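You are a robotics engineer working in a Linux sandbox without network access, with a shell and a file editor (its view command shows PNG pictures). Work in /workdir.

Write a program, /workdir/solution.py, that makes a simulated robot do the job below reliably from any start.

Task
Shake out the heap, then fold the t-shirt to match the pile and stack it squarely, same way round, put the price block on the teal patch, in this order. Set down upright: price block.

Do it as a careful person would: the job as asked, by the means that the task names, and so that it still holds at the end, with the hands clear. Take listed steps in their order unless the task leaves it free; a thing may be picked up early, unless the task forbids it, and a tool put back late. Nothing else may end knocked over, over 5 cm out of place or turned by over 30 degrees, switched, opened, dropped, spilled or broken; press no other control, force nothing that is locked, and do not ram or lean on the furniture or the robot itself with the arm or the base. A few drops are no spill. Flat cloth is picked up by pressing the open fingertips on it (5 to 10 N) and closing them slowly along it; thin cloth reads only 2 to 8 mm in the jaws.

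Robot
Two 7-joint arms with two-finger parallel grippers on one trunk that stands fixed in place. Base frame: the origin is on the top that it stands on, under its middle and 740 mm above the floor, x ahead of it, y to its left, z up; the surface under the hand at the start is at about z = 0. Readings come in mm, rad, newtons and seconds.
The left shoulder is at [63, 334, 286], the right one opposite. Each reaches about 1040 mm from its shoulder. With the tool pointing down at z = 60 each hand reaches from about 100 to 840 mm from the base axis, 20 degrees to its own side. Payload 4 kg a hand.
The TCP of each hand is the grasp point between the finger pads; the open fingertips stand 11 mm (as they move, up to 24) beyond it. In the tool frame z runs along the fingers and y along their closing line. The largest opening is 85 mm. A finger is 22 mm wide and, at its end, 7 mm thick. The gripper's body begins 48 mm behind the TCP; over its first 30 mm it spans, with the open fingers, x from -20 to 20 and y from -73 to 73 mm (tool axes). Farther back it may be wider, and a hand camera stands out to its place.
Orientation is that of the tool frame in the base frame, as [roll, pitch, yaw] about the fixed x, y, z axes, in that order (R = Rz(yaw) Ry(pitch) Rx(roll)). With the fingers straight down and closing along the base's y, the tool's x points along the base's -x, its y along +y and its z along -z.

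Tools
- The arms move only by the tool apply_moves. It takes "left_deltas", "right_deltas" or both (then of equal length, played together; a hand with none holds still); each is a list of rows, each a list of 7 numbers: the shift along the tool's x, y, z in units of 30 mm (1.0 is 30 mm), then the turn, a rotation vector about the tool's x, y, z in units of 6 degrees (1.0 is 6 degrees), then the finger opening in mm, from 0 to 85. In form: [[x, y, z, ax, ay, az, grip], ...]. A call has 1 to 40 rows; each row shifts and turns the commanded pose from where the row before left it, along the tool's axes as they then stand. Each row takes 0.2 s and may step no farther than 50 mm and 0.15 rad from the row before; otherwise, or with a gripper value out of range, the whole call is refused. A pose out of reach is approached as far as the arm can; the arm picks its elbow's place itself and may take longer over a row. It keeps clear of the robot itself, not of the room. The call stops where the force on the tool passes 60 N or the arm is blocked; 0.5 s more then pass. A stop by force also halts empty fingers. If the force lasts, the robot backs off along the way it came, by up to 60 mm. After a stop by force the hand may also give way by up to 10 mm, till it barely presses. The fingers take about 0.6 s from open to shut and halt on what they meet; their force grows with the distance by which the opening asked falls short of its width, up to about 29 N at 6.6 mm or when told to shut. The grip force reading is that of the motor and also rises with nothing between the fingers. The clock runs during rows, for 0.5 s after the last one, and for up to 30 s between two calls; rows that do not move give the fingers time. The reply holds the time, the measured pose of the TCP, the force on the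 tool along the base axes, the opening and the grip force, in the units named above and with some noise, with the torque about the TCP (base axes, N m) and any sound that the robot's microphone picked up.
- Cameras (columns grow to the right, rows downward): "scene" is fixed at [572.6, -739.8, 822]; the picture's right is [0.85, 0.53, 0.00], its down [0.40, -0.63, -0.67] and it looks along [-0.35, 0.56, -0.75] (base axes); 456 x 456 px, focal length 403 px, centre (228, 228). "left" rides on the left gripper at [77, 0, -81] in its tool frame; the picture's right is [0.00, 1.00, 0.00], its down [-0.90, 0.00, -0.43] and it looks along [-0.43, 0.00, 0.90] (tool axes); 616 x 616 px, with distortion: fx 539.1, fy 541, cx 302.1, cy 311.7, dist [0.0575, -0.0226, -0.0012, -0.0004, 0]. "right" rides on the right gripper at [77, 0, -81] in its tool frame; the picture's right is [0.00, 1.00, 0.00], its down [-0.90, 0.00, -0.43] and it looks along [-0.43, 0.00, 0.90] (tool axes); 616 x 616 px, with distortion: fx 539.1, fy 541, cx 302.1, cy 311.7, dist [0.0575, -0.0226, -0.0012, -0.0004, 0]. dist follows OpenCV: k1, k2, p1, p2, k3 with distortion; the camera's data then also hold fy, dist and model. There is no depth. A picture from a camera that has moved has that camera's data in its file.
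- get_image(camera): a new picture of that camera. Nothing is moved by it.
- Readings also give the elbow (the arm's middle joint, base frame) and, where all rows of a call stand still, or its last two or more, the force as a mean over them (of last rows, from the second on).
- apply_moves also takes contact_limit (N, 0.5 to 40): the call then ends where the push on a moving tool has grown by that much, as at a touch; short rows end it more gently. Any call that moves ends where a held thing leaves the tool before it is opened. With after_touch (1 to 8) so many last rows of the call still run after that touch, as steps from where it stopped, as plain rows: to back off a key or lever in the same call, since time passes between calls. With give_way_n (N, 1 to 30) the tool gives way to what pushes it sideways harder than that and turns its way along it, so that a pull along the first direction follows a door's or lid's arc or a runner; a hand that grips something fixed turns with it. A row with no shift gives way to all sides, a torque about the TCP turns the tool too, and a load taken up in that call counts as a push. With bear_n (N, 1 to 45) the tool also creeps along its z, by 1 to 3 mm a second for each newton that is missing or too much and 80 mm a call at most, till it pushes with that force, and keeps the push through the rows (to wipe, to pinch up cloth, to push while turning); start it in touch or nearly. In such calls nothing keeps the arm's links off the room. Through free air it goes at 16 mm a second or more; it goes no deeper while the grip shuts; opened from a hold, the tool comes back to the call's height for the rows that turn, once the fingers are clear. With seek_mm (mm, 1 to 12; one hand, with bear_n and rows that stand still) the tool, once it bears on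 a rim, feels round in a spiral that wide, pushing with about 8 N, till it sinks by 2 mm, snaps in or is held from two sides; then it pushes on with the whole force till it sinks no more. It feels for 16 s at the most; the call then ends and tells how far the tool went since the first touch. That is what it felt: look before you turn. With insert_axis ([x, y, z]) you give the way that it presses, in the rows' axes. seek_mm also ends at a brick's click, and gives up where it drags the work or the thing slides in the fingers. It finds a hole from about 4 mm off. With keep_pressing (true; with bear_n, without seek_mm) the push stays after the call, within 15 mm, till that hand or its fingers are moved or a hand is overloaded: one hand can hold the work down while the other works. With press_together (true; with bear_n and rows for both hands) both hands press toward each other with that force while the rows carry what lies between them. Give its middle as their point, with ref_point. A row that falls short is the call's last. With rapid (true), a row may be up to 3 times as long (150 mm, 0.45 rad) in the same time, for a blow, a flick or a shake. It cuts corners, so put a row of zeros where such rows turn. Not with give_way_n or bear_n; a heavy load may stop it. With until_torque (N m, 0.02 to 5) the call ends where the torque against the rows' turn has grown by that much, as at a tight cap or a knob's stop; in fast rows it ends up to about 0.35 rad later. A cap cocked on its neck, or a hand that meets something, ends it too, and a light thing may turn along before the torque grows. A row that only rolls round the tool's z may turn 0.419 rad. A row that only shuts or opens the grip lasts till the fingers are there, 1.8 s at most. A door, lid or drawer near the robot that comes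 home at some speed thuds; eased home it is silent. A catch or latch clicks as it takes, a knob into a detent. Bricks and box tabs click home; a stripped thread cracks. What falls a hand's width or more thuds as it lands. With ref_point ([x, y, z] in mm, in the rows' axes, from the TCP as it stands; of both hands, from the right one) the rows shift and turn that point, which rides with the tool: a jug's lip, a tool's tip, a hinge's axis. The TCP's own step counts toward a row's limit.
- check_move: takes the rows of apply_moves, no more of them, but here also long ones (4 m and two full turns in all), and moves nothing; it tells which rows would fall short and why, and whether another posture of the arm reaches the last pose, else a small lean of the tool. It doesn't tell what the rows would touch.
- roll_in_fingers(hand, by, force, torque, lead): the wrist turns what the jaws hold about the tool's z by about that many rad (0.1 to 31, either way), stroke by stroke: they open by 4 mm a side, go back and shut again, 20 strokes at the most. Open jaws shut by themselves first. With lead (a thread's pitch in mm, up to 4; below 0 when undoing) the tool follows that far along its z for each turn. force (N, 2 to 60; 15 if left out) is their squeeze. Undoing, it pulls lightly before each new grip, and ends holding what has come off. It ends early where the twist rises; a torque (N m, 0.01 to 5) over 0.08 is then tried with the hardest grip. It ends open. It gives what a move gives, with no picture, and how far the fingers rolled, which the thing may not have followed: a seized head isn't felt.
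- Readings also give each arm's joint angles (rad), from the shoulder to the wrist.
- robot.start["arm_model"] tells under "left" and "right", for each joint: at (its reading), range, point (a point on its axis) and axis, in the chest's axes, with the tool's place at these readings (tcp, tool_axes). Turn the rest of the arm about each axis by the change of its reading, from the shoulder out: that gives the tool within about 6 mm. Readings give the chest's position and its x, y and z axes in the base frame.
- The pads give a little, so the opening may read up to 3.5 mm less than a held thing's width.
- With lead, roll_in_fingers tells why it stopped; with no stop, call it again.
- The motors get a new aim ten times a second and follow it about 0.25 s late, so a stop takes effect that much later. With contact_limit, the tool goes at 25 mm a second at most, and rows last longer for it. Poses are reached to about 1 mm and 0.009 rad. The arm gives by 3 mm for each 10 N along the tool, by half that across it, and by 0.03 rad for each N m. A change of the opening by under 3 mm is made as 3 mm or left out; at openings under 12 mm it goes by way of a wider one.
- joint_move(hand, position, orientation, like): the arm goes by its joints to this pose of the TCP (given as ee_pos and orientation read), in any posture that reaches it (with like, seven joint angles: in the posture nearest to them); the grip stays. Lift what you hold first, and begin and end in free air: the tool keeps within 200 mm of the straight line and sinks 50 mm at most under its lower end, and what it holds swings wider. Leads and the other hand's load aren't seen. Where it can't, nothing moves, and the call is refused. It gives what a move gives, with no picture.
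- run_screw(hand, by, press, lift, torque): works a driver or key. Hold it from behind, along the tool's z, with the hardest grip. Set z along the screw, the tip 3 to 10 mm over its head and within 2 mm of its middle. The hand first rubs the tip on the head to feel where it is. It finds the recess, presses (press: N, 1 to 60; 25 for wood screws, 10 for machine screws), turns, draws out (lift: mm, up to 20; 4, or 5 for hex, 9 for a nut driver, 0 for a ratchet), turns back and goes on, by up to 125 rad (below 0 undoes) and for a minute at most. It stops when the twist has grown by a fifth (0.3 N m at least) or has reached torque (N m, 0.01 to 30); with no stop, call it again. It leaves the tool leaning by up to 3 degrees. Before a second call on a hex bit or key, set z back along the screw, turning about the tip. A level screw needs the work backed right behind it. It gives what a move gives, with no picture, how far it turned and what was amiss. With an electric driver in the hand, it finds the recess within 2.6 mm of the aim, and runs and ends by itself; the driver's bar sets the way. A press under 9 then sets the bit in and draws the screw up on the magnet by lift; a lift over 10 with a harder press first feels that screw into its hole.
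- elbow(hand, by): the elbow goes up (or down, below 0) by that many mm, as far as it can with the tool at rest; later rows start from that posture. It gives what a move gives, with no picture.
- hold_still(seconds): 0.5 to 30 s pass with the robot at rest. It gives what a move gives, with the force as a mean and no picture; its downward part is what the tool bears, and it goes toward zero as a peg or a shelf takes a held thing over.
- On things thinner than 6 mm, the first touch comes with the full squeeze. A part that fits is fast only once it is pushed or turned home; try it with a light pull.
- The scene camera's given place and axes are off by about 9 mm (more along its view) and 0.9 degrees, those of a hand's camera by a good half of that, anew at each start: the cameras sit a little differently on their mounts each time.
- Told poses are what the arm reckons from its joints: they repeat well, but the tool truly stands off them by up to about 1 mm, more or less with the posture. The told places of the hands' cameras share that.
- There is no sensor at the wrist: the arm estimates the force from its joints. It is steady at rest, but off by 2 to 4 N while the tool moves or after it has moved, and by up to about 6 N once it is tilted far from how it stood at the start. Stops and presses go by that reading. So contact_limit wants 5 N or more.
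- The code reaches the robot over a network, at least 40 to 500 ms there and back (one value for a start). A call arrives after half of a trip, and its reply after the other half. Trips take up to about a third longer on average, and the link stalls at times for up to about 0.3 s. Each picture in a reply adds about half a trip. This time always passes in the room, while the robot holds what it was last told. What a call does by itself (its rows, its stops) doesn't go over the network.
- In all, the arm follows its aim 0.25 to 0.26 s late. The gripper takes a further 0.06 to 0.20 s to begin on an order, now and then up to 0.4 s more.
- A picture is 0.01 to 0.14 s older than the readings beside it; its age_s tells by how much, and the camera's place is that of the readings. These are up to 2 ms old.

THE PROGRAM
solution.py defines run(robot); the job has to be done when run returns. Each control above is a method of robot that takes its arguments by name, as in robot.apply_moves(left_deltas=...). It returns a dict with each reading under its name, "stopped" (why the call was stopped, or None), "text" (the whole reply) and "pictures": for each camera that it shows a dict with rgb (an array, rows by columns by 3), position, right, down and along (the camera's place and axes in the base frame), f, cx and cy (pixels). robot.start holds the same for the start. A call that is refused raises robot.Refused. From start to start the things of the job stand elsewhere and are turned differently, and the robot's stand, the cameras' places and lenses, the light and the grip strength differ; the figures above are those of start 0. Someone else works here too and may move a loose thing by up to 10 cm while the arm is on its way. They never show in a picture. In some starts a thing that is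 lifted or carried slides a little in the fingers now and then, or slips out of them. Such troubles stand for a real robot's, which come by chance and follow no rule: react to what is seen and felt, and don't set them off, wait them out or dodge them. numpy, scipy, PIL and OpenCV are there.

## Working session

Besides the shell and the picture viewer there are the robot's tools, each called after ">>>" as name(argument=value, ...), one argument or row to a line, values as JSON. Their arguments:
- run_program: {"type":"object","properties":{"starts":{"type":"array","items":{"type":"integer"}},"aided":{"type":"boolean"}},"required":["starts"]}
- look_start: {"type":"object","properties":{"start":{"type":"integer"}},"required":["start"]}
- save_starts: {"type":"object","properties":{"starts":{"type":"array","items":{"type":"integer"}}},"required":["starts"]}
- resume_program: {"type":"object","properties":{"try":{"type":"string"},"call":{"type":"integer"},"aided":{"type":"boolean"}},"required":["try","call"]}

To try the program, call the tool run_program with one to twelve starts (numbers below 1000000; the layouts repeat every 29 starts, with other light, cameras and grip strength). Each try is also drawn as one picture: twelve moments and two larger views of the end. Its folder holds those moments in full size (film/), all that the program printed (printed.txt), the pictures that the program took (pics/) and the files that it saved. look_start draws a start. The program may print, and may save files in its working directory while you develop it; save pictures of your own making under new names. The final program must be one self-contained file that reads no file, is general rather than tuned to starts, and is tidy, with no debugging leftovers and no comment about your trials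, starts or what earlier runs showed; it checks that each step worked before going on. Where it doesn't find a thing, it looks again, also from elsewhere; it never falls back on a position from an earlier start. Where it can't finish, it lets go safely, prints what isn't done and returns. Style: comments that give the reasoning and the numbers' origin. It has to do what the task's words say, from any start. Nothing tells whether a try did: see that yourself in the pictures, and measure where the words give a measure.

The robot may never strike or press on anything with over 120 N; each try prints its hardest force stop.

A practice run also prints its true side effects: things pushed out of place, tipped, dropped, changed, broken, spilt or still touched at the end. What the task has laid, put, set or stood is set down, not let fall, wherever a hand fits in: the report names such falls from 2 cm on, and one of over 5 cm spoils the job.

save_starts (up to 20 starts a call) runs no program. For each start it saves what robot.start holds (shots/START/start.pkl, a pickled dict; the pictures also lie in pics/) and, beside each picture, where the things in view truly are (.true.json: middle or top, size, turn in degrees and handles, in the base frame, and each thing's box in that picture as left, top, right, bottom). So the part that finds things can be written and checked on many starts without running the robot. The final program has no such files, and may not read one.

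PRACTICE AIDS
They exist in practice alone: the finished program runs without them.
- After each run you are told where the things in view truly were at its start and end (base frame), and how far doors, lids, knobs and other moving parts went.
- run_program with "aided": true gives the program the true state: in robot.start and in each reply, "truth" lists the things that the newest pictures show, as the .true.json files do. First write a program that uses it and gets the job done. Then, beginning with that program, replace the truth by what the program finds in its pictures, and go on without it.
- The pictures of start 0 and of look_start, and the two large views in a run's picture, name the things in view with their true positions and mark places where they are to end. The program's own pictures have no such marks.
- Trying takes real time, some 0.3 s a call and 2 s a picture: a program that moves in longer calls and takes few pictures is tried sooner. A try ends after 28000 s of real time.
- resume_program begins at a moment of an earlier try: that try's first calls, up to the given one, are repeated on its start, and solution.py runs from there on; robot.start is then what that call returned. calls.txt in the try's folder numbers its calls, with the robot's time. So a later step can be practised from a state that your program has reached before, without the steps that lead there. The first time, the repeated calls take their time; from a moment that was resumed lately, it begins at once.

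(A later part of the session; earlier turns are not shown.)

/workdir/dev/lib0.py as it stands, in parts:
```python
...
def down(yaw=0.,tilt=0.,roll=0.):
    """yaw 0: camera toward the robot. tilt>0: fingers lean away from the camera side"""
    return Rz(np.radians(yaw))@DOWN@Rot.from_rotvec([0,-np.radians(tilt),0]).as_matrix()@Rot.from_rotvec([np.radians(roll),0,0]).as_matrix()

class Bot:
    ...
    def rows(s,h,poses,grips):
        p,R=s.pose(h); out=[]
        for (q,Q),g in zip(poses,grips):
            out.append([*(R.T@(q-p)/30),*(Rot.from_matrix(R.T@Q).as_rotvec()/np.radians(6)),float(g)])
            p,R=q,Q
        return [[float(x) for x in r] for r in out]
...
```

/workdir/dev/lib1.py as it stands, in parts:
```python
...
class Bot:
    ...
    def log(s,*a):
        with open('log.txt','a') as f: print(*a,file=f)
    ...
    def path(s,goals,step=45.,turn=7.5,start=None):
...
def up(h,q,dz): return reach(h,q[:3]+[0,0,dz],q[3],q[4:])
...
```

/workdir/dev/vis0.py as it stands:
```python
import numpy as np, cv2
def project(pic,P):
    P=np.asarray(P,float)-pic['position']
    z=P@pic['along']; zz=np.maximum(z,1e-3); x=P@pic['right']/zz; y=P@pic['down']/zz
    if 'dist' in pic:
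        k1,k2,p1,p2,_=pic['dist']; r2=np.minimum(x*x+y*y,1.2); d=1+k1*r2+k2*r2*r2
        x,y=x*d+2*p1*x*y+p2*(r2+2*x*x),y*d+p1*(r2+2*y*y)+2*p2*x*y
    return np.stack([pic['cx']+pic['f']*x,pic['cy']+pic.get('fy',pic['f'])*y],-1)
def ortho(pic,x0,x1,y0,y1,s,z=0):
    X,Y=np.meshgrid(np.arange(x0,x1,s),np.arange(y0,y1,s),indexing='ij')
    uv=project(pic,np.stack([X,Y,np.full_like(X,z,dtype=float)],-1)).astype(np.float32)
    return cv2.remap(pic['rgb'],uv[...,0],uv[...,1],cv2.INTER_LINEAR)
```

View /workdir/tmp/m.png

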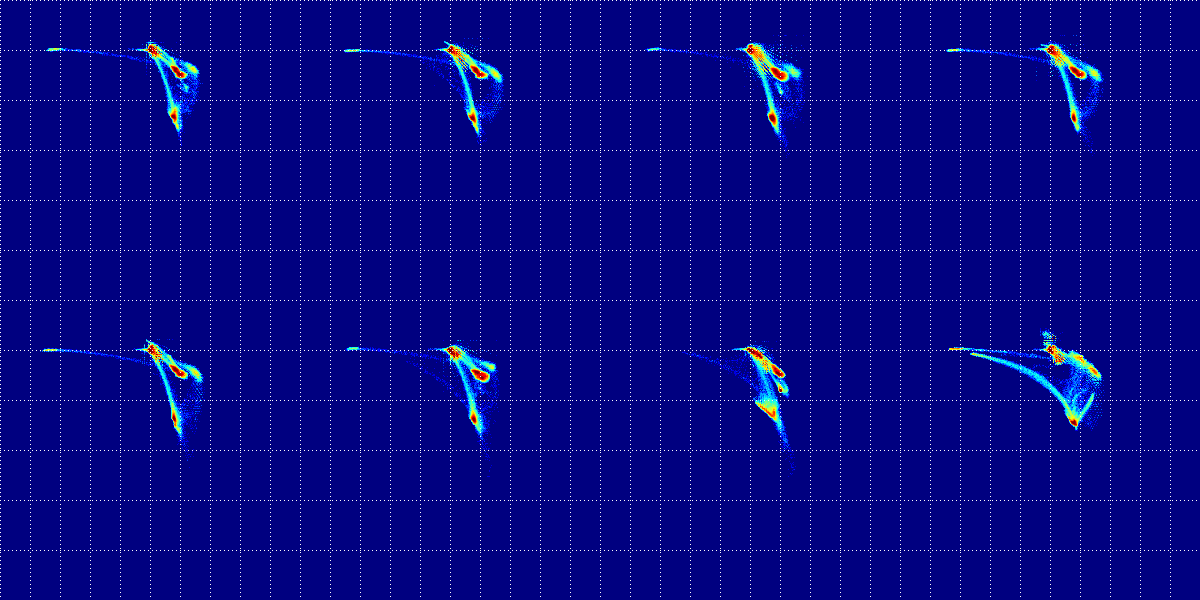

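```bash
cd /workdir; cat >> dev/vis0.py <<'EOF'
import json,glob
def load(f):
    d=json.load(open(f[:-4]+'.json')); d={k:(np.array(v,float) if isinstance(v,list) else v) for k,v in d.items()}
    d['rgb']=cv2.imread(f)[...,::-1].copy(); return d
def grid(im,x0,y0,s,step=50):
    im=im.copy()
    for y in range(int(np.ceil(y0/step)*step),int(y0+im.shape[1]*s),step):
        im[::6,int((y-y0)/s)]=(0,0,255); cv2.putText(im,str(y),(int((y-y0)/s)+1,10),0,0.33,(0,0,255))
    for x in range(int(np.ceil(x0/step)*step),int(x0+im.shape[0]*s),step):
        im[int((x-x0)/s),::6]=(0,0,255); cv2.putText(im,str(x),(0,int((x-x0)/s)-1),0,0.33,(0,0,255))
    return im
EOF
python3 - <<'EOF'
import sys; sys.path.insert(0,'dev')
from vis0 import *
for s in (0,2,3,22):
  for f in sorted(glob.glob(f'runs/006_start{s}/pics/*.png'),key=lambda f:f.split('_')[-1]):
    p=load(f); o=ortho(p,120,500,-800,0,4).reshape(-1,3).astype(float)+4
    c=np.stack([np.log(o[:,0]/o[:,1]),np.log(o[:,1]/o[:,2])],1); ok=(o[:,1]>80)&(c[:,1]<.35)
    if ok.sum()>100: print(s,f[-13:],np.round(np.median(c[ok],0),3),int(np.median(o[ok,1])),end=' | ')
  print()
a=grid(ortho(load('runs/004_start0/pics/003_right.png'),110,390,-690,-410,.5,5),110,-690,.5,20)
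b=grid(ortho(load(sorted(glob.glob('runs/006_start22/pics/*right.png'))[-1]),20,580,-620,-20,1,3),20,-620,1)
c=grid(ortho(load('runs/004_start0/pics/002_left.png'),200,480,-20,260,.5,44),200,-20,.5,20)
cv2.imwrite('tmp/m.png',np.hstack([a,b,c])[...,::-1])
EOF
```

```text
0 /000_left.png [0.061 0.099] 203 | 0 /009_left.png [0.065 0.107] 165 | 0 000_right.png [0.026 0.077] 179 | 0 024_right.png [0.026 0.074] 191 | 0 000_scene.png [0.032 0.08 ] 159 | 0 015_scene.png [0.033 0.082] 174 | 0 018_scene.png [0.033 0.082] 174 | 
2 /000_left.png [0.149 0.156] 180 | 2 /009_left.png [0.155 0.168] 161 | 2 023_right.png [0.044 0.097] 160 | 2 000_right.png [0.046 0.1  ] 157 | 2 000_scene.png [0.039 0.116] 196 | 2 014_scene.png [0.04 0.12] 183 | 2 017_scene.png [0.04  0.119] 185 | 
3 /000_left.png [-0.006  0.085] 174 | 3 /009_left.png [0.    0.097] 154 | 3 000_right.png [0.089 0.128] 154 | 3 024_right.png [0.094 0.135] 132 | 3 000_scene.png [0.107 0.156] 146 | 3 015_scene.png [0.107 0.153] 158 | 3 018_scene.png [0.106 0.152] 161 | 
22 /000_left.png [0.075 0.103] 221 | 22 /009_left.png [0.08  0.114] 171 | 22 023_right.png [0.099 0.134] 174 | 22 000_right.png [0.098 0.136] 208 | 22 000_scene.png [0.092 0.112] 195 | 22 017_scene.png [0.09  0.112] 193 | 22 015_scene.png [0.095 0.122] 183 | 
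```

View /workdir/tmp/m.png

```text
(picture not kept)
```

```bash
cd /workdir/dev; ls . ../runs; cat > p1_motion.py <<'EOF'
# ---------------------------------------------------------------------------
# Moving the hands
#
# A pose is [x, y, z, yaw, lean_x, lean_y]. At yaw 0 the fingers close along y
# and the hand's camera is on the robot's side. The lean is the horizontal
# direction toward which the fingers point, times their angle from straight down.
# ---------------------------------------------------------------------------

HANDS = ("left", "right")
SHOULDER = {"left": np.array([60.0, 330, 286]), "right": np.array([60.0, -330, 286])}
UPPER_ARM, FOREARM, WRIST_TO_TCP = 421.0, 314.0, 310.0  # from robot.start["arm_model"]
TIP = 24.0  # nearly shut fingertips stand this far beyond the TCP
CAMERA_PLACE, CAMERA_LOOK = np.array([77.0, 0, -81]), np.array([-0.43, 0, 0.903])
LEANS = np.array([(a, b) for a in range(-80, 81, 2) for b in range(-80, 81, 2)
                  if a * a + b * b <= 6400], float)


class Trouble(Exception):
    """A step did not go as planned; the shirt has to be looked at afresh."""


def unit(v):
    v = np.asarray(v, float)
    return v / max(np.linalg.norm(v), 1e-9)


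def heading(degrees):
    return np.array([np.cos(np.radians(degrees)), np.sin(np.radians(degrees))])


def bearing(v):
    return float(np.degrees(np.arctan2(v[1], v[0])))


def left_of(v):
    return np.array([-v[1], v[0]])


def leaning(lean):
    return Rotation.from_rotvec(np.radians([lean[1], -lean[0], 0])).as_matrix()


def tool_axes(pose):
    turn = Rotation.from_rotvec([0, 0, np.radians(pose[3])]).as_matrix()
    return leaning(pose[4:]) @ turn @ np.diag([-1.0, 1, -1])


def pointing(leans):
    """The fingers' direction for each lean."""
    leans = np.radians(np.atleast_2d(leans))
    angle = np.linalg.norm(leans, axis=1, keepdims=True)
    return np.hstack([leans * np.sinc(angle / np.pi), -np.cos(angle)])


def strain(hand, places, leans):
    """By how much (roughly mm) each pose lies outside the arm's easy range, elbow up."""
    fingers = pointing(leans)
    wrist = places - WRIST_TO_TCP * fingers - SHOULDER[hand]
    span = np.linalg.norm(wrist, axis=1)
    out = np.hypot(wrist[:, 0], wrist[:, 1]) + 1e-6
    rise = np.arctan2(wrist[:, 2], out)

    def corner(near, far):
        return np.arccos(np.clip((span ** 2 + near ** 2 - far ** 2) / (2 * span * near), -1, 1))

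    upper, fore = rise + corner(UPPER_ARM, FOREARM), rise - corner(FOREARM, UPPER_ARM)
    along = (wrist[:, :2] * fingers[:, :2]).sum(1) / out * np.cos(fore) + fingers[:, 2] * np.sin(fore)
    bend = np.degrees(np.arccos(np.clip(along, -1, 1)))
    # The elbow's range allows a span of 243 to 735 mm and the wrist bends by 117 degrees. With
    # the upper arm upright two shoulder joints line up, and the elbow drifts sideways.
    over = np.stack([span - 712, 262 - span, 4 * (bend - 110), 2 * (np.degrees(upper) - 78)])
    return np.maximum(over, 0).sum(0)


def within_reach(hand, pose):
    """The pose with its lean changed as little as the arm needs."""
    pose = np.array(pose, float)
    if strain(hand, pose[:3], pose[4:])[0] > 0:
        cost = 3 * strain(hand, pose[:3], LEANS) + np.linalg.norm(LEANS - pose[4:], axis=1)
        pose[4:] = LEANS[np.argmin(cost)]
    return pose


def shifted(pose, x=0.0, y=0.0, z=0.0):
    return np.array(pose, float) + [x, y, z, 0, 0, 0]


class Arms:
    """Turns way points into rows, plays them and checks that they were reached."""

    def __init__(self, robot):
        self.robot = robot
        self.pose, self.grip, self.reading = {}, {}, robot.start
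        for hand in HANDS:
            width = robot.start[hand + "_gripper_width"]
            self.grip[hand] = float(min(round(width), 85)) if width > 25 else 0.0
        self._take(robot.start)
        self.rows, self.end = [], dict(self.pose)

    def _take(self, reply):
        self.reading = reply
        for hand in HANDS:
            axes = Rotation.from_euler("xyz", reply[hand + "_orientation"]).as_matrix()
            lean = unit(axes[:2, 2]) * np.degrees(np.arccos(np.clip(-axes[2, 2], -1, 1)))
            yaw = bearing(-(leaning(lean).T @ axes)[:2, 0])
            # The last joint stops where the camera faces the shoulder, so yaws run from -50 to 310.
            self.pose[hand] = np.array([*reply[hand + "_ee_pos"], (yaw + 50) % 360 - 50, *lean])

    def width(self, hand):
        return self.reading[hand + "_gripper_width"]

    def to(self, goals, grip=None, step=48.0, turn=8.0, rows=1):
        """Queue a straight move; a row takes 0.2 s and may go 50 mm and 8.6 degrees."""
        goals = {hand: within_reach(hand, pose) for hand, pose in goals.items()}
        grip = {hand: grip for hand in goals} if np.isscalar(grip) else grip or {}
        start = dict(self.end)

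        def count(a, b):
            return max([1] + [int(np.ceil(max(np.linalg.norm(b[h][:3] - a[h][:3]) / step,
                                              np.linalg.norm(b[h][3:] - a[h][3:]) / turn))) for h in b])

        stations = max(rows, count(start, goals))
        for i in range(1, stations + 1):
            last = dict(self.end)
            station = {h: within_reach(h, start[h] + (goals[h] - start[h]) * i / stations) for h in goals}
            parts = count(last, station)
            for k in range(1, parts + 1):
                self.end.update({h: last[h] + (station[h] - last[h]) * k / parts for h in goals})
                self.rows.append((dict(self.end), dict(grip), set(goals)))
        return self

    def fingers(self, hands, *openings):
        """Queue one row for each opening, with the hands at rest."""
        for opening in openings:
            self.rows.append((dict(self.end), {hand: opening for hand in hands}, set(hands)))
        return self

    def play(self, guarded=False, **options):
        """Run what is queued. Unless guarded, a stop or a pose not reached is trouble."""
        rows, self.rows = self.rows, []
        calls = int(np.ceil(len(rows) / 40))
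        try:
            for k in range(calls):
                part = rows[k * len(rows) // calls:(k + 1) * len(rows) // calls]
                reply = self._call(part, options)
                if reply["stopped"] and guarded and "left the tool" not in reply["stopped"]:
                    break
                if reply["stopped"]:
                    raise Trouble(reply["stopped"])
                for hand in () if guarded else set().union(*(row[2] for row in part)):
                    if np.linalg.norm(self.pose[hand][:3] - part[-1][0][hand][:3]) > 20:
                        raise Trouble(f"the {hand} hand fell short")
        finally:
            self.end = dict(self.pose)
        return self.reading

    def _call(self, part, options):
        deltas = {}
        for hand in set().union(*(row[2] for row in part)):
            place, axes, deltas[hand] = self.pose[hand][:3], tool_axes(self.pose[hand]), []
            for poses, grip, _ in part:
                self.grip[hand] = float(grip.get(hand, self.grip[hand]))
                # Capped at a row's limits, in case the hand stands a little off the plan.
                most = 3 if options.get("rapid") else 1
                shift = axes.T @ (poses[hand][:3] - place)
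                shift *= min(1, 49.5 * most / max(np.linalg.norm(shift), 1e-9))
                turn = Rotation.from_matrix(axes.T @ tool_axes(poses[hand])).as_rotvec()
                turn *= min(1, 0.148 * most / max(np.linalg.norm(turn), 1e-9))
                place, axes = place + axes @ shift, axes @ Rotation.from_rotvec(turn).as_matrix()
                deltas[hand].append([*(shift / 30).tolist(), *(np.degrees(turn) / 6).tolist(), self.grip[hand]])
        reply = self.robot.apply_moves(**{hand + "_deltas": d for hand, d in deltas.items()}, **options)
        self._take(reply)
        return reply

    def raise_elbows(self, slack=45.0):
        """Over many moves an elbow sinks sideways and gets in the other arm's way."""
        for hand in HANDS:
            wrist = self.pose[hand][:3] - WRIST_TO_TCP * pointing(self.pose[hand][4:])[0] - SHOULDER[hand]
            elbow = np.array(self.reading[hand + "_elbow"]) - SHOULDER[hand]
            centre = unit(wrist) * (elbow @ unit(wrist))
            highest = centre[2] + np.linalg.norm(elbow - centre) * np.hypot(*unit(wrist)[:2])
            if highest - elbow[2] > slack:
                self._take(self.robot.elbow(hand=hand, by=float(highest - elbow[2] - 5)))
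        self.end = dict(self.pose)


def view_pose(hand, target, distance, yaw):
    """A pose from which the hand's camera looks at the target, as steeply as the arm allows."""
    leans = LEANS[(LEANS % 4 == 0).all(1)]
    turn = Rotation.from_rotvec([0, 0, np.radians(yaw)]).as_matrix() @ np.diag([-1.0, 1, -1])
    axes = Rotation.from_rotvec(np.radians(np.c_[leans[:, 1], -leans[:, 0], 0 * leans[:, 0]])).as_matrix() @ turn
    look = axes @ CAMERA_LOOK
    places = np.array([*target, 0.0][:3]) - distance * look - axes @ CAMERA_PLACE
    best = np.argmin(np.degrees(np.arccos(np.clip(-look[:, 2], -1, 1))) + 3 * strain(hand, places, leans))
    return np.array([*places[best], yaw, *leans[best]])


def pinch_pose(hand, point, closing, near_yaw, height=0.0, lean=(0.0, 0.0)):
    """Both fingertips at the height, closing along the given line. The tool may lean only about
    that line, or one tip would stay in the air; if that won't do, the line is turned."""
    tilts = np.arange(-50.0, 51, 2)[:, None]
    best = None
    for swing in range(-90, 90, 5):
        yaw = (bearing(closing) + 90 + swing - 60) % 180 + 60
        if yaw + 180 < 255 and abs(yaw + 180 - near_yaw) < abs(yaw - near_yaw):
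            yaw += 180
        leans = tilts * heading(yaw)
        # A leaning finger (22 mm wide) touches with one corner.
        places = np.array([*point, height]) - TIP * pointing(leans)
        places[:, 2] += 11 * np.abs(np.sin(np.radians(tilts[:, 0])))
        cost = 5 * strain(hand, places, leans) + np.linalg.norm(leans - lean, axis=1) + 0.8 * abs(swing)
        i = np.argmin(cost)
        if best is None or cost[i] < best[0]:
            best = cost[i], np.array([*places[i], yaw, *leans[i]])
    return best[1]


EOF
cat > p2_vision.py <<'EOF'
# ---------------------------------------------------------------------------
# Seeing
#
# Pictures are redrawn as maps of a level plane: rows run along x, columns along y.
# ---------------------------------------------------------------------------

CELL = 2.0
MAP_CORNER, MAP_SHAPE = np.array([-160.0, -1060.0]), (560, 860)
MAP_XY = MAP_CORNER + CELL * np.moveaxis(np.indices(MAP_SHAPE), 0, -1)


def project(picture, points):
    offset = np.asarray(points, float) - picture["position"]
    depth = np.maximum(offset @ picture["along"], 1e-3)
    x, y = offset @ picture["right"] / depth, offset @ picture["down"] / depth
    k1, k2, p1, p2, _ = picture.get("dist", (0, 0, 0, 0, 0))
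    r2 = np.minimum(x * x + y * y, 1.2)  # the lens model only holds within the picture
    gain = 1 + k1 * r2 + k2 * r2 * r2
    x, y = (x * gain + 2 * p1 * x * y + p2 * (r2 + 2 * x * x),
            y * gain + p1 * (r2 + 2 * y * y) + 2 * p2 * x * y)
    return np.stack([picture["cx"] + picture["f"] * x,
                     picture["cy"] + picture.get("fy", picture["f"]) * y], -1)


def disc(radius):
    size = 2 * int(round(radius / CELL)) + 1
    return cv2.getStructuringElement(cv2.MORPH_ELLIPSE, (size, size))


def morph(mask, operation, radius):
    return cv2.morphologyEx(mask.astype(np.uint8), operation, disc(radius)) > 0


def grown(mask, radius):
    return cv2.distanceTransform((~mask).astype(np.uint8), cv2.DIST_L2, 5) * CELL <= radius


def blobs(mask, least_area):
    """The connected parts of at least that many square mm, the largest first."""
    count, labels, stats, _ = cv2.connectedComponentsWithStats(mask.astype(np.uint8))
    order = 1 + np.argsort(-stats[1:count, cv2.CC_STAT_AREA])
    return [labels == i for i in order if stats[i, cv2.CC_STAT_AREA] * CELL ** 2 >= least_area]


def area(mask):
    return np.count_nonzero(mask) * CELL ** 2


def middle(mask):
    return MAP_XY[mask].mean(0)


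def outline(mask):
    contours, _ = cv2.findContours(mask.astype(np.uint8), cv2.RETR_EXTERNAL, cv2.CHAIN_APPROX_NONE)
    return MAP_CORNER + CELL * max(contours, key=len)[:, 0, ::-1]


def polygon(corners):
    mask = np.zeros(MAP_SHAPE, np.uint8)
    cv2.fillPoly(mask, [np.round((np.asarray(corners) - MAP_CORNER) / CELL)[:, ::-1].astype(np.int32)], 1)
    return mask > 0


def value_at(layer, points):
    index = np.round((np.asarray(points) - MAP_CORNER) / CELL).astype(int)
    return layer[np.clip(index[..., 0], 0, MAP_SHAPE[0] - 1), np.clip(index[..., 1], 0, MAP_SHAPE[1] - 1)]


class View:
    """One picture as a map at a height, with its colours told apart.

    Colours are the logarithms of red/green and green/blue, less those of the grey table in the
    same camera, which takes out light and colour cast. In these terms the shirts are
    (0.15, 0.65), the floor (0.2, 0.22), the board (0.31, 0.25), the price block (0.27, 0.4),
    kraft card (0.2, 0.42) and teal (-0.64, 0)."""

    def __init__(self, picture, grey=None, height=4.0):
        self.picture, self.height = picture, height
        pixels = project(picture, np.dstack([MAP_XY, np.full(MAP_SHAPE, height)])).astype(np.float32)
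        rgb = picture["rgb"].astype(np.float32)
        clear = np.ones(rgb.shape[:2], np.uint8)
        if "dist" in picture:  # the hand's own fingers are the dark parts low in the picture
            dark = rgb.max(2) < 0.55 * np.percentile(rgb[..., 1], 70)
            dark[:int(0.57 * len(dark))] = False
            dark = cv2.morphologyEx(dark.astype(np.uint8), cv2.MORPH_OPEN, np.ones((7, 7), np.uint8))
            _, labels = cv2.connectedComponents(dark)
            for label in set(labels[-1]) - {0}:
                hull = cv2.convexHull(cv2.findNonZero((labels == label).astype(np.uint8)))
                cv2.fillPoly(clear, [hull], 0)
            clear = cv2.erode(clear, np.ones((9, 9), np.uint8))
        self.seen = cv2.remap(clear, pixels[..., 0], pixels[..., 1], cv2.INTER_NEAREST) > 0
        self.rgb = cv2.remap(cv2.GaussianBlur(rgb, (0, 0), 0.7), pixels[..., 0], pixels[..., 1], cv2.INTER_LINEAR)
        logs = np.log(self.rgb + 4)
        colour = logs[..., :2] - logs[..., 1:]
        self.light = logs[..., 1]
        self.grey = self._table_colour(colour) if grey is None else grey
        red, yellow = np.moveaxis(colour - self.grey, -1, 0)
        self.red, self.yellowness = red, yellow
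        self.table = self.seen & (np.hypot(red, yellow) < 0.11) & (self.rgb[..., 1] > 55)
        self.yellow = self.seen & (yellow > 0.3) & (yellow - 1.5 * red > 0.23) & (red > -0.2)
        self.teal = self.seen & (red < -0.3) & (self.rgb[..., 1] > 45)

    def _table_colour(self, colour):
        """The commonest pale colour within reach in front of the robot."""
        near = self.seen & (MAP_XY[..., 0] > 110) & (MAP_XY[..., 0] < 520) & (np.abs(MAP_XY[..., 1] + 100) < 600)
        pale = colour[near & (np.abs(colour - 0.1) < 0.25).all(-1) & (self.rgb[..., 1] > 70)]
        if len(pale) < 500:
            raise Trouble("the table is not in the picture")
        grey = np.median(pale, 0)
        for radius in (0.2, 0.1, 0.06):
            close = np.linalg.norm(pale - grey, axis=1) < radius
            grey = np.median(pale[close], 0) if close.any() else grey
        return grey

    def garments(self):
        """Yellow things the size of a shirt, with their prints filled in."""
        cloth = morph(self.yellow, cv2.MORPH_OPEN, 2)
        printed = self.teal & grown(cloth, 25)
        found = []
        for part in blobs(morph(cloth, cv2.MORPH_CLOSE, 2), 4000):
            hull = polygon(cv2.convexHull(outline(part).astype(np.float32))[:, 0])
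            part = morph(part | (printed & hull), cv2.MORPH_CLOSE, 4)
            found.append(ndimage.binary_fill_holes(part))
        return found


def find_hem(shape, light):
    """The two hem corners if the hem lies out in the open: a straight edge of the body's width,
    with straight sides square to it. Its stitching tells it from a fold."""
    points = outline(shape)
    corners = cv2.approxPolyDP(points.astype(np.float32), 9, True)[:, 0]
    inside = cv2.distanceTransform(shape.astype(np.uint8), cv2.DIST_L2, 5) * CELL
    outside = cv2.distanceTransform((~shape).astype(np.uint8), cv2.DIST_L2, 5) * CELL
    off_edge = np.maximum(inside, outside) - CELL
    best = None
    for a, b in itertools.permutations(corners, 2):
        length, along = np.linalg.norm(b - a), unit(b - a)
        inward = left_of(along)
        if not 0.84 * BODY_WIDTH < length < 1.06 * BODY_WIDTH or (middle(shape) - a) @ inward < 70:
            continue
        hem = a + np.linspace(0.03, 0.97, 40)[:, None] * (b - a)
        misfit = [value_at(off_edge, hem).max()]
        for corner in (a, b):
            misfit.append(min(value_at(off_edge, corner + np.linspace(10, 110, 12)[:, None]
                                       * heading(bearing(inward) + skew)).max() for skew in range(-15, 16, 5)))
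        if misfit[0] > 16 or max(misfit[1:]) > 12:
            continue
        cost = sum(misfit) + 0.1 * abs(length - BODY_WIDTH) - 250 * stitching(inside, light, hem, inward)
        if best is None or cost < best[0]:
            best = cost, a, b
    return None if best is None else (best[1].astype(float), best[2].astype(float))


def stitching(inside, light, edge, inward):
    """How much darker than its surroundings the darkest line 10 to 24 mm within an edge is."""
    patch = edge[4:-4, None] + np.arange(-12.0, 50, CELL)[None, :, None] * inward
    patch = np.repeat(patch, 5, 0) + np.tile(np.arange(-2, 3)[:, None, None] * CELL * left_of(inward), (len(patch), 1, 1))
    depth, shade = value_at(inside, patch), value_at(light, patch)
    profile = np.array([np.median(shade[np.abs(depth - d) <= 1]) if (np.abs(depth - d) <= 1).any() else np.nan
                        for d in range(6, 32, 2)])
    return float(np.nan_to_num(np.nanmedian(profile) - np.nanmin(profile[2:10])))


def tip_of(shape, direction_score, inset=16.0):
    """Where to pinch the end of the cloth that scores highest, and the way that it points."""
    points = outline(shape)
    end = points[np.argmax(direction_score(points))]
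    distance = np.linalg.norm(MAP_XY - end, axis=-1)
    outward = unit(end - middle(shape & (distance < 60)))
    near = shape & (distance < 1.7 * inset)
    return middle(near), outward


EOF
cat > p0_head.py <<'EOF'
"""Shake out a t-shirt, fold it like those on the pile, stack it, and set the price block."""
import itertools

import cv2
import numpy as np
from scipy import ndimage, optimize
from scipy.spatial.transform import Rotation

# The t-shirt as it lies flat (mm). Lengths are mm and angles degrees throughout.
BODY_WIDTH, BODY_LENGTH = 320.0, 415.0


EOF
python3 - <<'EOF'
import sys,time; sys.path.insert(0,'.')
for f in ('p0_head','p1_motion','p2_vision'): exec(open(f+'.py').read())
from vis0 import load,glob
ims=[]
for f in sorted(glob.glob('../runs/006_start*/pics/0[12]*_right.png')):
    t=time.time(); v=View(load(f)); G=v.garments(); t1=time.time()
    im=v.rgb.astype(np.uint8).copy(); im[~v.seen]//=3
    P=lambda p:tuple(np.round((p-MAP_CORNER)/CELL).astype(int)[::-1].tolist())
    for g in G:
        cv2.polylines(im,[np.array([P(p) for p in outline(g)])],True,(255,0,0),1)
        h=find_hem(g,v.light)
        if h is not None: cv2.line(im,P(h[0]),P(h[1]),(0,0,255),2)
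    print(f[8:22],len(G),round(t1-t,2),round(time.time()-t1,2))
    ims.append(im[100:440,130:570])
cv2.imwrite('../tmp/m.png',np.vstack([np.hstack(ims[i:i+4]) for i in (0,4,8)])[...,::-1])
EOF
```

```text
.:
e1.py
e2.py
e3.py
e4.py
ids.py
kin.py
lib0.py
lib1.py
mont.py
vis0.py

../runs:
003_start10
004_start0
005_start0
005_start2
005_start29
005_start4
006_start0
006_start11
006_start16
006_start17
006_start19
006_start2
006_start22
006_start3
006_start4
006_start5
006_start7
006_start8
007_start2
007_start3
006_start0/pic 2 0.42 0.1
006_start11/pi 2 0.28 0.06
006_start16/pi 2 0.24 0.1
006_start17/pi 1 0.2 0.08
006_start19/pi 2 0.19 0.08
006_start2/pic 1 0.21 0.09
006_start22/pi 1 0.2 0.11
006_start3/pic 2 0.2 0.13
006_start4/pic 2 0.25 0.13
006_start5/pic 1 0.18 0.04
006_start7/pic 0 0.2 0.03
006_start8/pic 1 0.18 0.11
```

View /workdir/tmp/m.png

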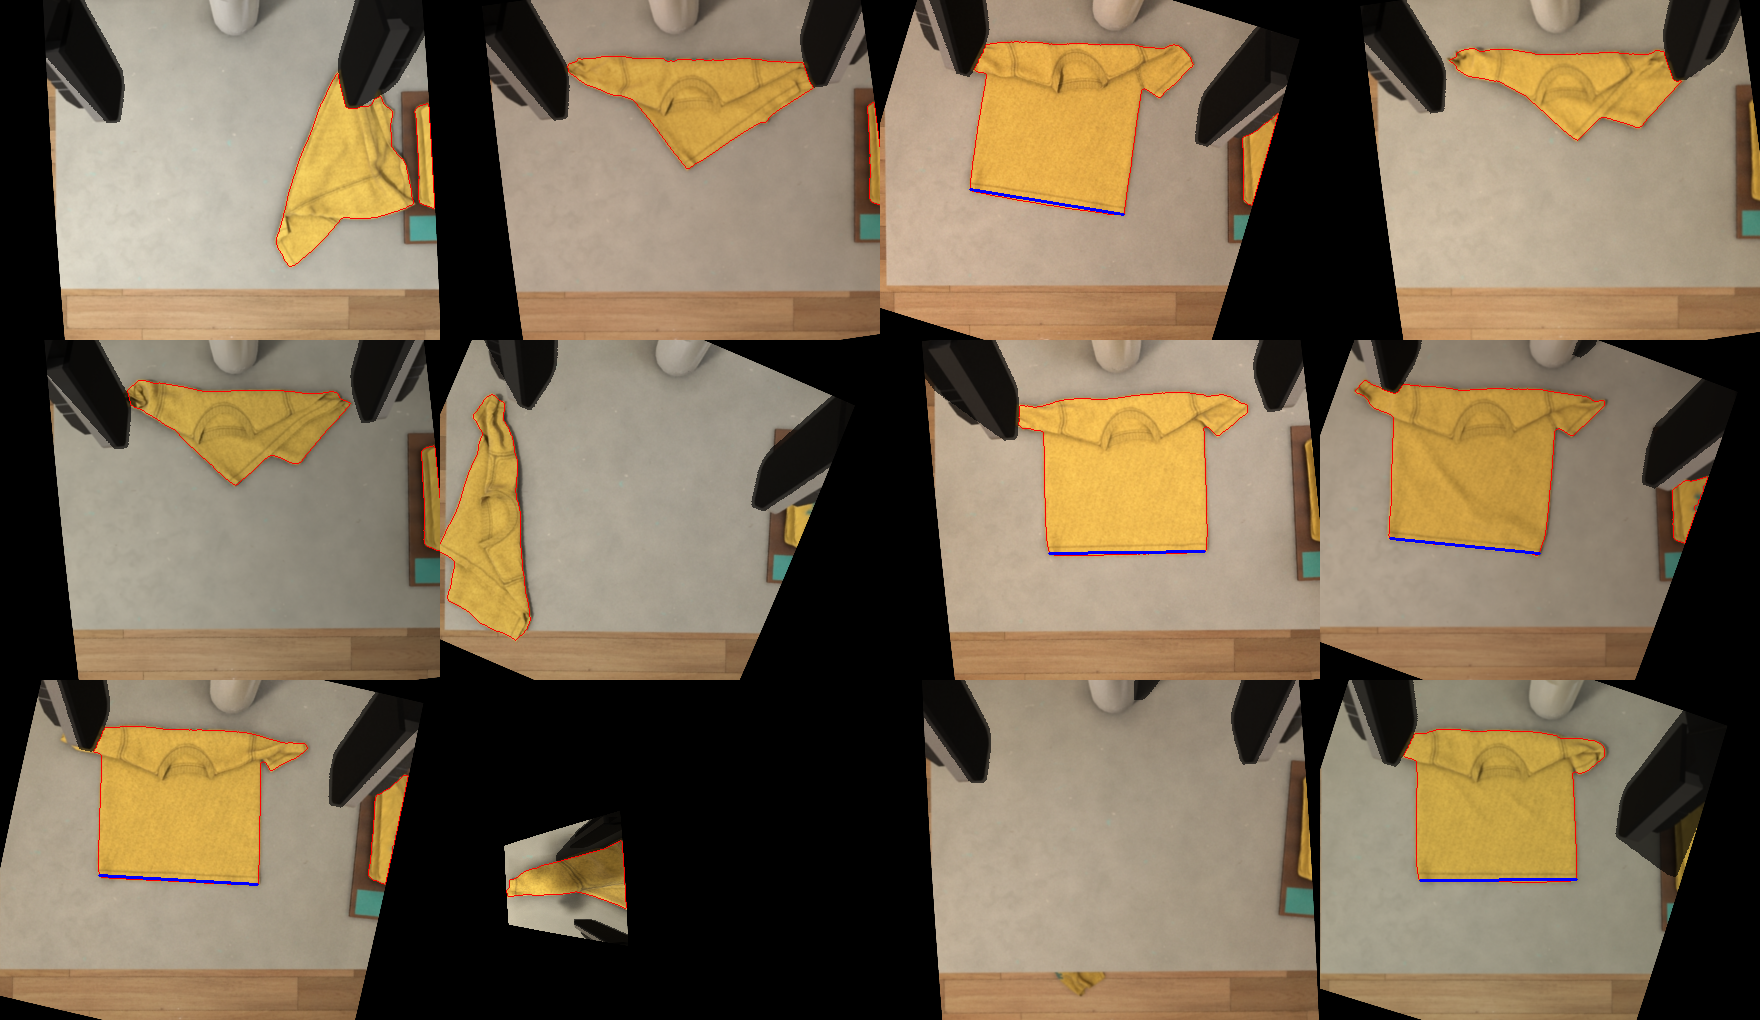

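```bash
cd /workdir && ls dev runs && cat dev/p0_head.py dev/p1_motion.py
```

```text
dev:
e1.py
e2.py
e3.py
e4.py
ids.py
kin.py
lib0.py
lib1.py
mont.py
p0_head.py
p1_motion.py
p2_vision.py
vis0.py

runs:
003_start10
004_start0
005_start0
005_start2
005_start29
005_start4
006_start0
006_start11
006_start16
006_start17
006_start19
006_start2
006_start22
006_start3
006_start4
006_start5
006_start7
006_start8
007_start2
007_start3
"""Shake out a t-shirt, fold it like those on the pile, stack it, and set the price block."""
import itertools

import cv2
import numpy as np
from scipy import ndimage, optimize
from scipy.spatial.transform import Rotation

# The t-shirt as it lies flat (mm). Lengths are mm and angles degrees throughout.
BODY_WIDTH, BODY_LENGTH = 320.0, 415.0


# ---------------------------------------------------------------------------
# Moving the hands
#
# A pose is [x, y, z, yaw, lean_x, lean_y]. At yaw 0 the fingers close along y
# and the hand's camera is on the robot's side. The lean is the horizontal
# direction toward which the fingers point, times their angle from straight down.
# ---------------------------------------------------------------------------

HANDS = ("left", "right")
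SHOULDER = {"left": np.array([60.0, 330, 286]), "right": np.array([60.0, -330, 286])}
UPPER_ARM, FOREARM, WRIST_TO_TCP = 421.0, 314.0, 310.0  # from robot.start["arm_model"]
TIP = 24.0  # nearly shut fingertips stand this far beyond the TCP
CAMERA_PLACE, CAMERA_LOOK = np.array([77.0, 0, -81]), np.array([-0.43, 0, 0.903])
LEANS = np.array([(a, b) for a in range(-80, 81, 2) for b in range(-80, 81, 2)
                  if a * a + b * b <= 6400], float)


class Trouble(Exception):
    """A step did not go as planned; the shirt has to be looked at afresh."""


def unit(v):
    v = np.asarray(v, float)
    return v / max(np.linalg.norm(v), 1e-9)


def heading(degrees):
    return np.array([np.cos(np.radians(degrees)), np.sin(np.radians(degrees))])


def bearing(v):
    return float(np.degrees(np.arctan2(v[1], v[0])))


def left_of(v):
    return np.array([-v[1], v[0]])


def leaning(lean):
    return Rotation.from_rotvec(np.radians([lean[1], -lean[0], 0])).as_matrix()


def tool_axes(pose):
    turn = Rotation.from_rotvec([0, 0, np.radians(pose[3])]).as_matrix()
    return leaning(pose[4:]) @ turn @ np.diag([-1.0, 1, -1])


def pointing(leans):
    """The fingers' direction for each lean."""
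    leans = np.radians(np.atleast_2d(leans))
    angle = np.linalg.norm(leans, axis=1, keepdims=True)
    return np.hstack([leans * np.sinc(angle / np.pi), -np.cos(angle)])


def strain(hand, places, leans):
    """By how much (roughly mm) each pose lies outside the arm's easy range, elbow up."""
    fingers = pointing(leans)
    wrist = places - WRIST_TO_TCP * fingers - SHOULDER[hand]
    span = np.linalg.norm(wrist, axis=1)
    out = np.hypot(wrist[:, 0], wrist[:, 1]) + 1e-6
    rise = np.arctan2(wrist[:, 2], out)

    def corner(near, far):
        return np.arccos(np.clip((span ** 2 + near ** 2 - far ** 2) / (2 * span * near), -1, 1))

    upper, fore = rise + corner(UPPER_ARM, FOREARM), rise - corner(FOREARM, UPPER_ARM)
    along = (wrist[:, :2] * fingers[:, :2]).sum(1) / out * np.cos(fore) + fingers[:, 2] * np.sin(fore)
    bend = np.degrees(np.arccos(np.clip(along, -1, 1)))
    # The elbow's range allows a span of 243 to 735 mm and the wrist bends by 117 degrees. With
    # the upper arm upright two shoulder joints line up, and the elbow drifts sideways.
    over = np.stack([span - 712, 262 - span, 4 * (bend - 110), 2 * (np.degrees(upper) - 78)])
    return np.maximum(over, 0).sum(0)


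def within_reach(hand, pose):
    """The pose with its lean changed as little as the arm needs."""
    pose = np.array(pose, float)
    if strain(hand, pose[:3], pose[4:])[0] > 0:
        cost = 3 * strain(hand, pose[:3], LEANS) + np.linalg.norm(LEANS - pose[4:], axis=1)
        pose[4:] = LEANS[np.argmin(cost)]
    return pose


def shifted(pose, x=0.0, y=0.0, z=0.0):
    return np.array(pose, float) + [x, y, z, 0, 0, 0]


class Arms:
    """Turns way points into rows, plays them and checks that they were reached."""

    def __init__(self, robot):
        self.robot = robot
        self.pose, self.grip, self.reading = {}, {}, robot.start
        for hand in HANDS:
            width = robot.start[hand + "_gripper_width"]
            self.grip[hand] = float(min(round(width), 85)) if width > 25 else 0.0
        self._take(robot.start)
        self.rows, self.end = [], dict(self.pose)

    def _take(self, reply):
        self.reading = reply
        for hand in HANDS:
            axes = Rotation.from_euler("xyz", reply[hand + "_orientation"]).as_matrix()
            lean = unit(axes[:2, 2]) * np.degrees(np.arccos(np.clip(-axes[2, 2], -1, 1)))
            yaw = bearing(-(leaning(lean).T @ axes)[:2, 0])
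            # The last joint stops where the camera faces the shoulder, so yaws run from -50 to 310.
            self.pose[hand] = np.array([*reply[hand + "_ee_pos"], (yaw + 50) % 360 - 50, *lean])

    def width(self, hand):
        return self.reading[hand + "_gripper_width"]

    def to(self, goals, grip=None, step=48.0, turn=8.0, rows=1):
        """Queue a straight move; a row takes 0.2 s and may go 50 mm and 8.6 degrees."""
        goals = {hand: within_reach(hand, pose) for hand, pose in goals.items()}
        grip = {hand: grip for hand in goals} if np.isscalar(grip) else grip or {}
        start = dict(self.end)

        def count(a, b):
            return max([1] + [int(np.ceil(max(np.linalg.norm(b[h][:3] - a[h][:3]) / step,
                                              np.linalg.norm(b[h][3:] - a[h][3:]) / turn))) for h in b])

        stations = max(rows, count(start, goals))
        for i in range(1, stations + 1):
            last = dict(self.end)
            station = {h: within_reach(h, start[h] + (goals[h] - start[h]) * i / stations) for h in goals}
            parts = count(last, station)
            for k in range(1, parts + 1):
                self.end.update({h: last[h] + (station[h] - last[h]) * k / parts for h in goals})
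                self.rows.append((dict(self.end), dict(grip), set(goals)))
        return self

    def fingers(self, hands, *openings):
        """Queue one row for each opening, with the hands at rest."""
        for opening in openings:
            self.rows.append((dict(self.end), {hand: opening for hand in hands}, set(hands)))
        return self

    def play(self, guarded=False, **options):
        """Run what is queued. Unless guarded, a stop or a pose not reached is trouble."""
        rows, self.rows = self.rows, []
        calls = int(np.ceil(len(rows) / 40))
        try:
            for k in range(calls):
                part = rows[k * len(rows) // calls:(k + 1) * len(rows) // calls]
                reply = self._call(part, options)
                if reply["stopped"] and guarded and "left the tool" not in reply["stopped"]:
                    break
                if reply["stopped"]:
                    raise Trouble(reply["stopped"])
                for hand in () if guarded else set().union(*(row[2] for row in part)):
                    if np.linalg.norm(self.pose[hand][:3] - part[-1][0][hand][:3]) > 20:
                        raise Trouble(f"the {hand} hand fell short")
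        finally:
            self.end = dict(self.pose)
        return self.reading

    def _call(self, part, options):
        deltas = {}
        for hand in set().union(*(row[2] for row in part)):
            place, axes, deltas[hand] = self.pose[hand][:3], tool_axes(self.pose[hand]), []
            for poses, grip, _ in part:
                self.grip[hand] = float(grip.get(hand, self.grip[hand]))
                # Capped at a row's limits, in case the hand stands a little off the plan.
                most = 3 if options.get("rapid") else 1
                shift = axes.T @ (poses[hand][:3] - place)
                shift *= min(1, 49.5 * most / max(np.linalg.norm(shift), 1e-9))
                turn = Rotation.from_matrix(axes.T @ tool_axes(poses[hand])).as_rotvec()
                turn *= min(1, 0.148 * most / max(np.linalg.norm(turn), 1e-9))
                place, axes = place + axes @ shift, axes @ Rotation.from_rotvec(turn).as_matrix()
                deltas[hand].append([*(shift / 30).tolist(), *(np.degrees(turn) / 6).tolist(), self.grip[hand]])
        reply = self.robot.apply_moves(**{hand + "_deltas": d for hand, d in deltas.items()}, **options)
        self._take(reply)
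        return reply

    def raise_elbows(self, slack=45.0):
        """Over many moves an elbow sinks sideways and gets in the other arm's way."""
        for hand in HANDS:
            wrist = self.pose[hand][:3] - WRIST_TO_TCP * pointing(self.pose[hand][4:])[0] - SHOULDER[hand]
            elbow = np.array(self.reading[hand + "_elbow"]) - SHOULDER[hand]
            centre = unit(wrist) * (elbow @ unit(wrist))
            highest = centre[2] + np.linalg.norm(elbow - centre) * np.hypot(*unit(wrist)[:2])
            if highest - elbow[2] > slack:
                self._take(self.robot.elbow(hand=hand, by=float(highest - elbow[2] - 5)))
        self.end = dict(self.pose)


def view_pose(hand, target, distance, yaw):
    """A pose from which the hand's camera looks at the target, as steeply as the arm allows."""
    leans = LEANS[(LEANS % 4 == 0).all(1)]
    turn = Rotation.from_rotvec([0, 0, np.radians(yaw)]).as_matrix() @ np.diag([-1.0, 1, -1])
    axes = Rotation.from_rotvec(np.radians(np.c_[leans[:, 1], -leans[:, 0], 0 * leans[:, 0]])).as_matrix() @ turn
    look = axes @ CAMERA_LOOK
    places = np.array([*target, 0.0][:3]) - distance * look - axes @ CAMERA_PLACE
    best = np.argmin(np.degrees(np.arccos(np.clip(-look[:, 2], -1, 1))) + 3 * strain(hand, places, leans))
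    return np.array([*places[best], yaw, *leans[best]])


def pinch_pose(hand, point, closing, near_yaw, height=0.0, lean=(0.0, 0.0)):
    """Both fingertips at the height, closing along the given line. The tool may lean only about
    that line, or one tip would stay in the air; if that won't do, the line is turned."""
    tilts = np.arange(-50.0, 51, 2)[:, None]
    best = None
    for swing in range(-90, 90, 5):
        yaw = (bearing(closing) + 90 + swing - 60) % 180 + 60
        if yaw + 180 < 255 and abs(yaw + 180 - near_yaw) < abs(yaw - near_yaw):
            yaw += 180
        leans = tilts * heading(yaw)
        # A leaning finger (22 mm wide) touches with one corner.
        places = np.array([*point, height]) - TIP * pointing(leans)
        places[:, 2] += 11 * np.abs(np.sin(np.radians(tilts[:, 0])))
        cost = 5 * strain(hand, places, leans) + np.linalg.norm(leans - lean, axis=1) + 0.8 * abs(swing)
        i = np.argmin(cost)
        if best is None or cost[i] < best[0]:
            best = cost[i], np.array([*places[i], yaw, *leans[i]])
    return best[1]
```

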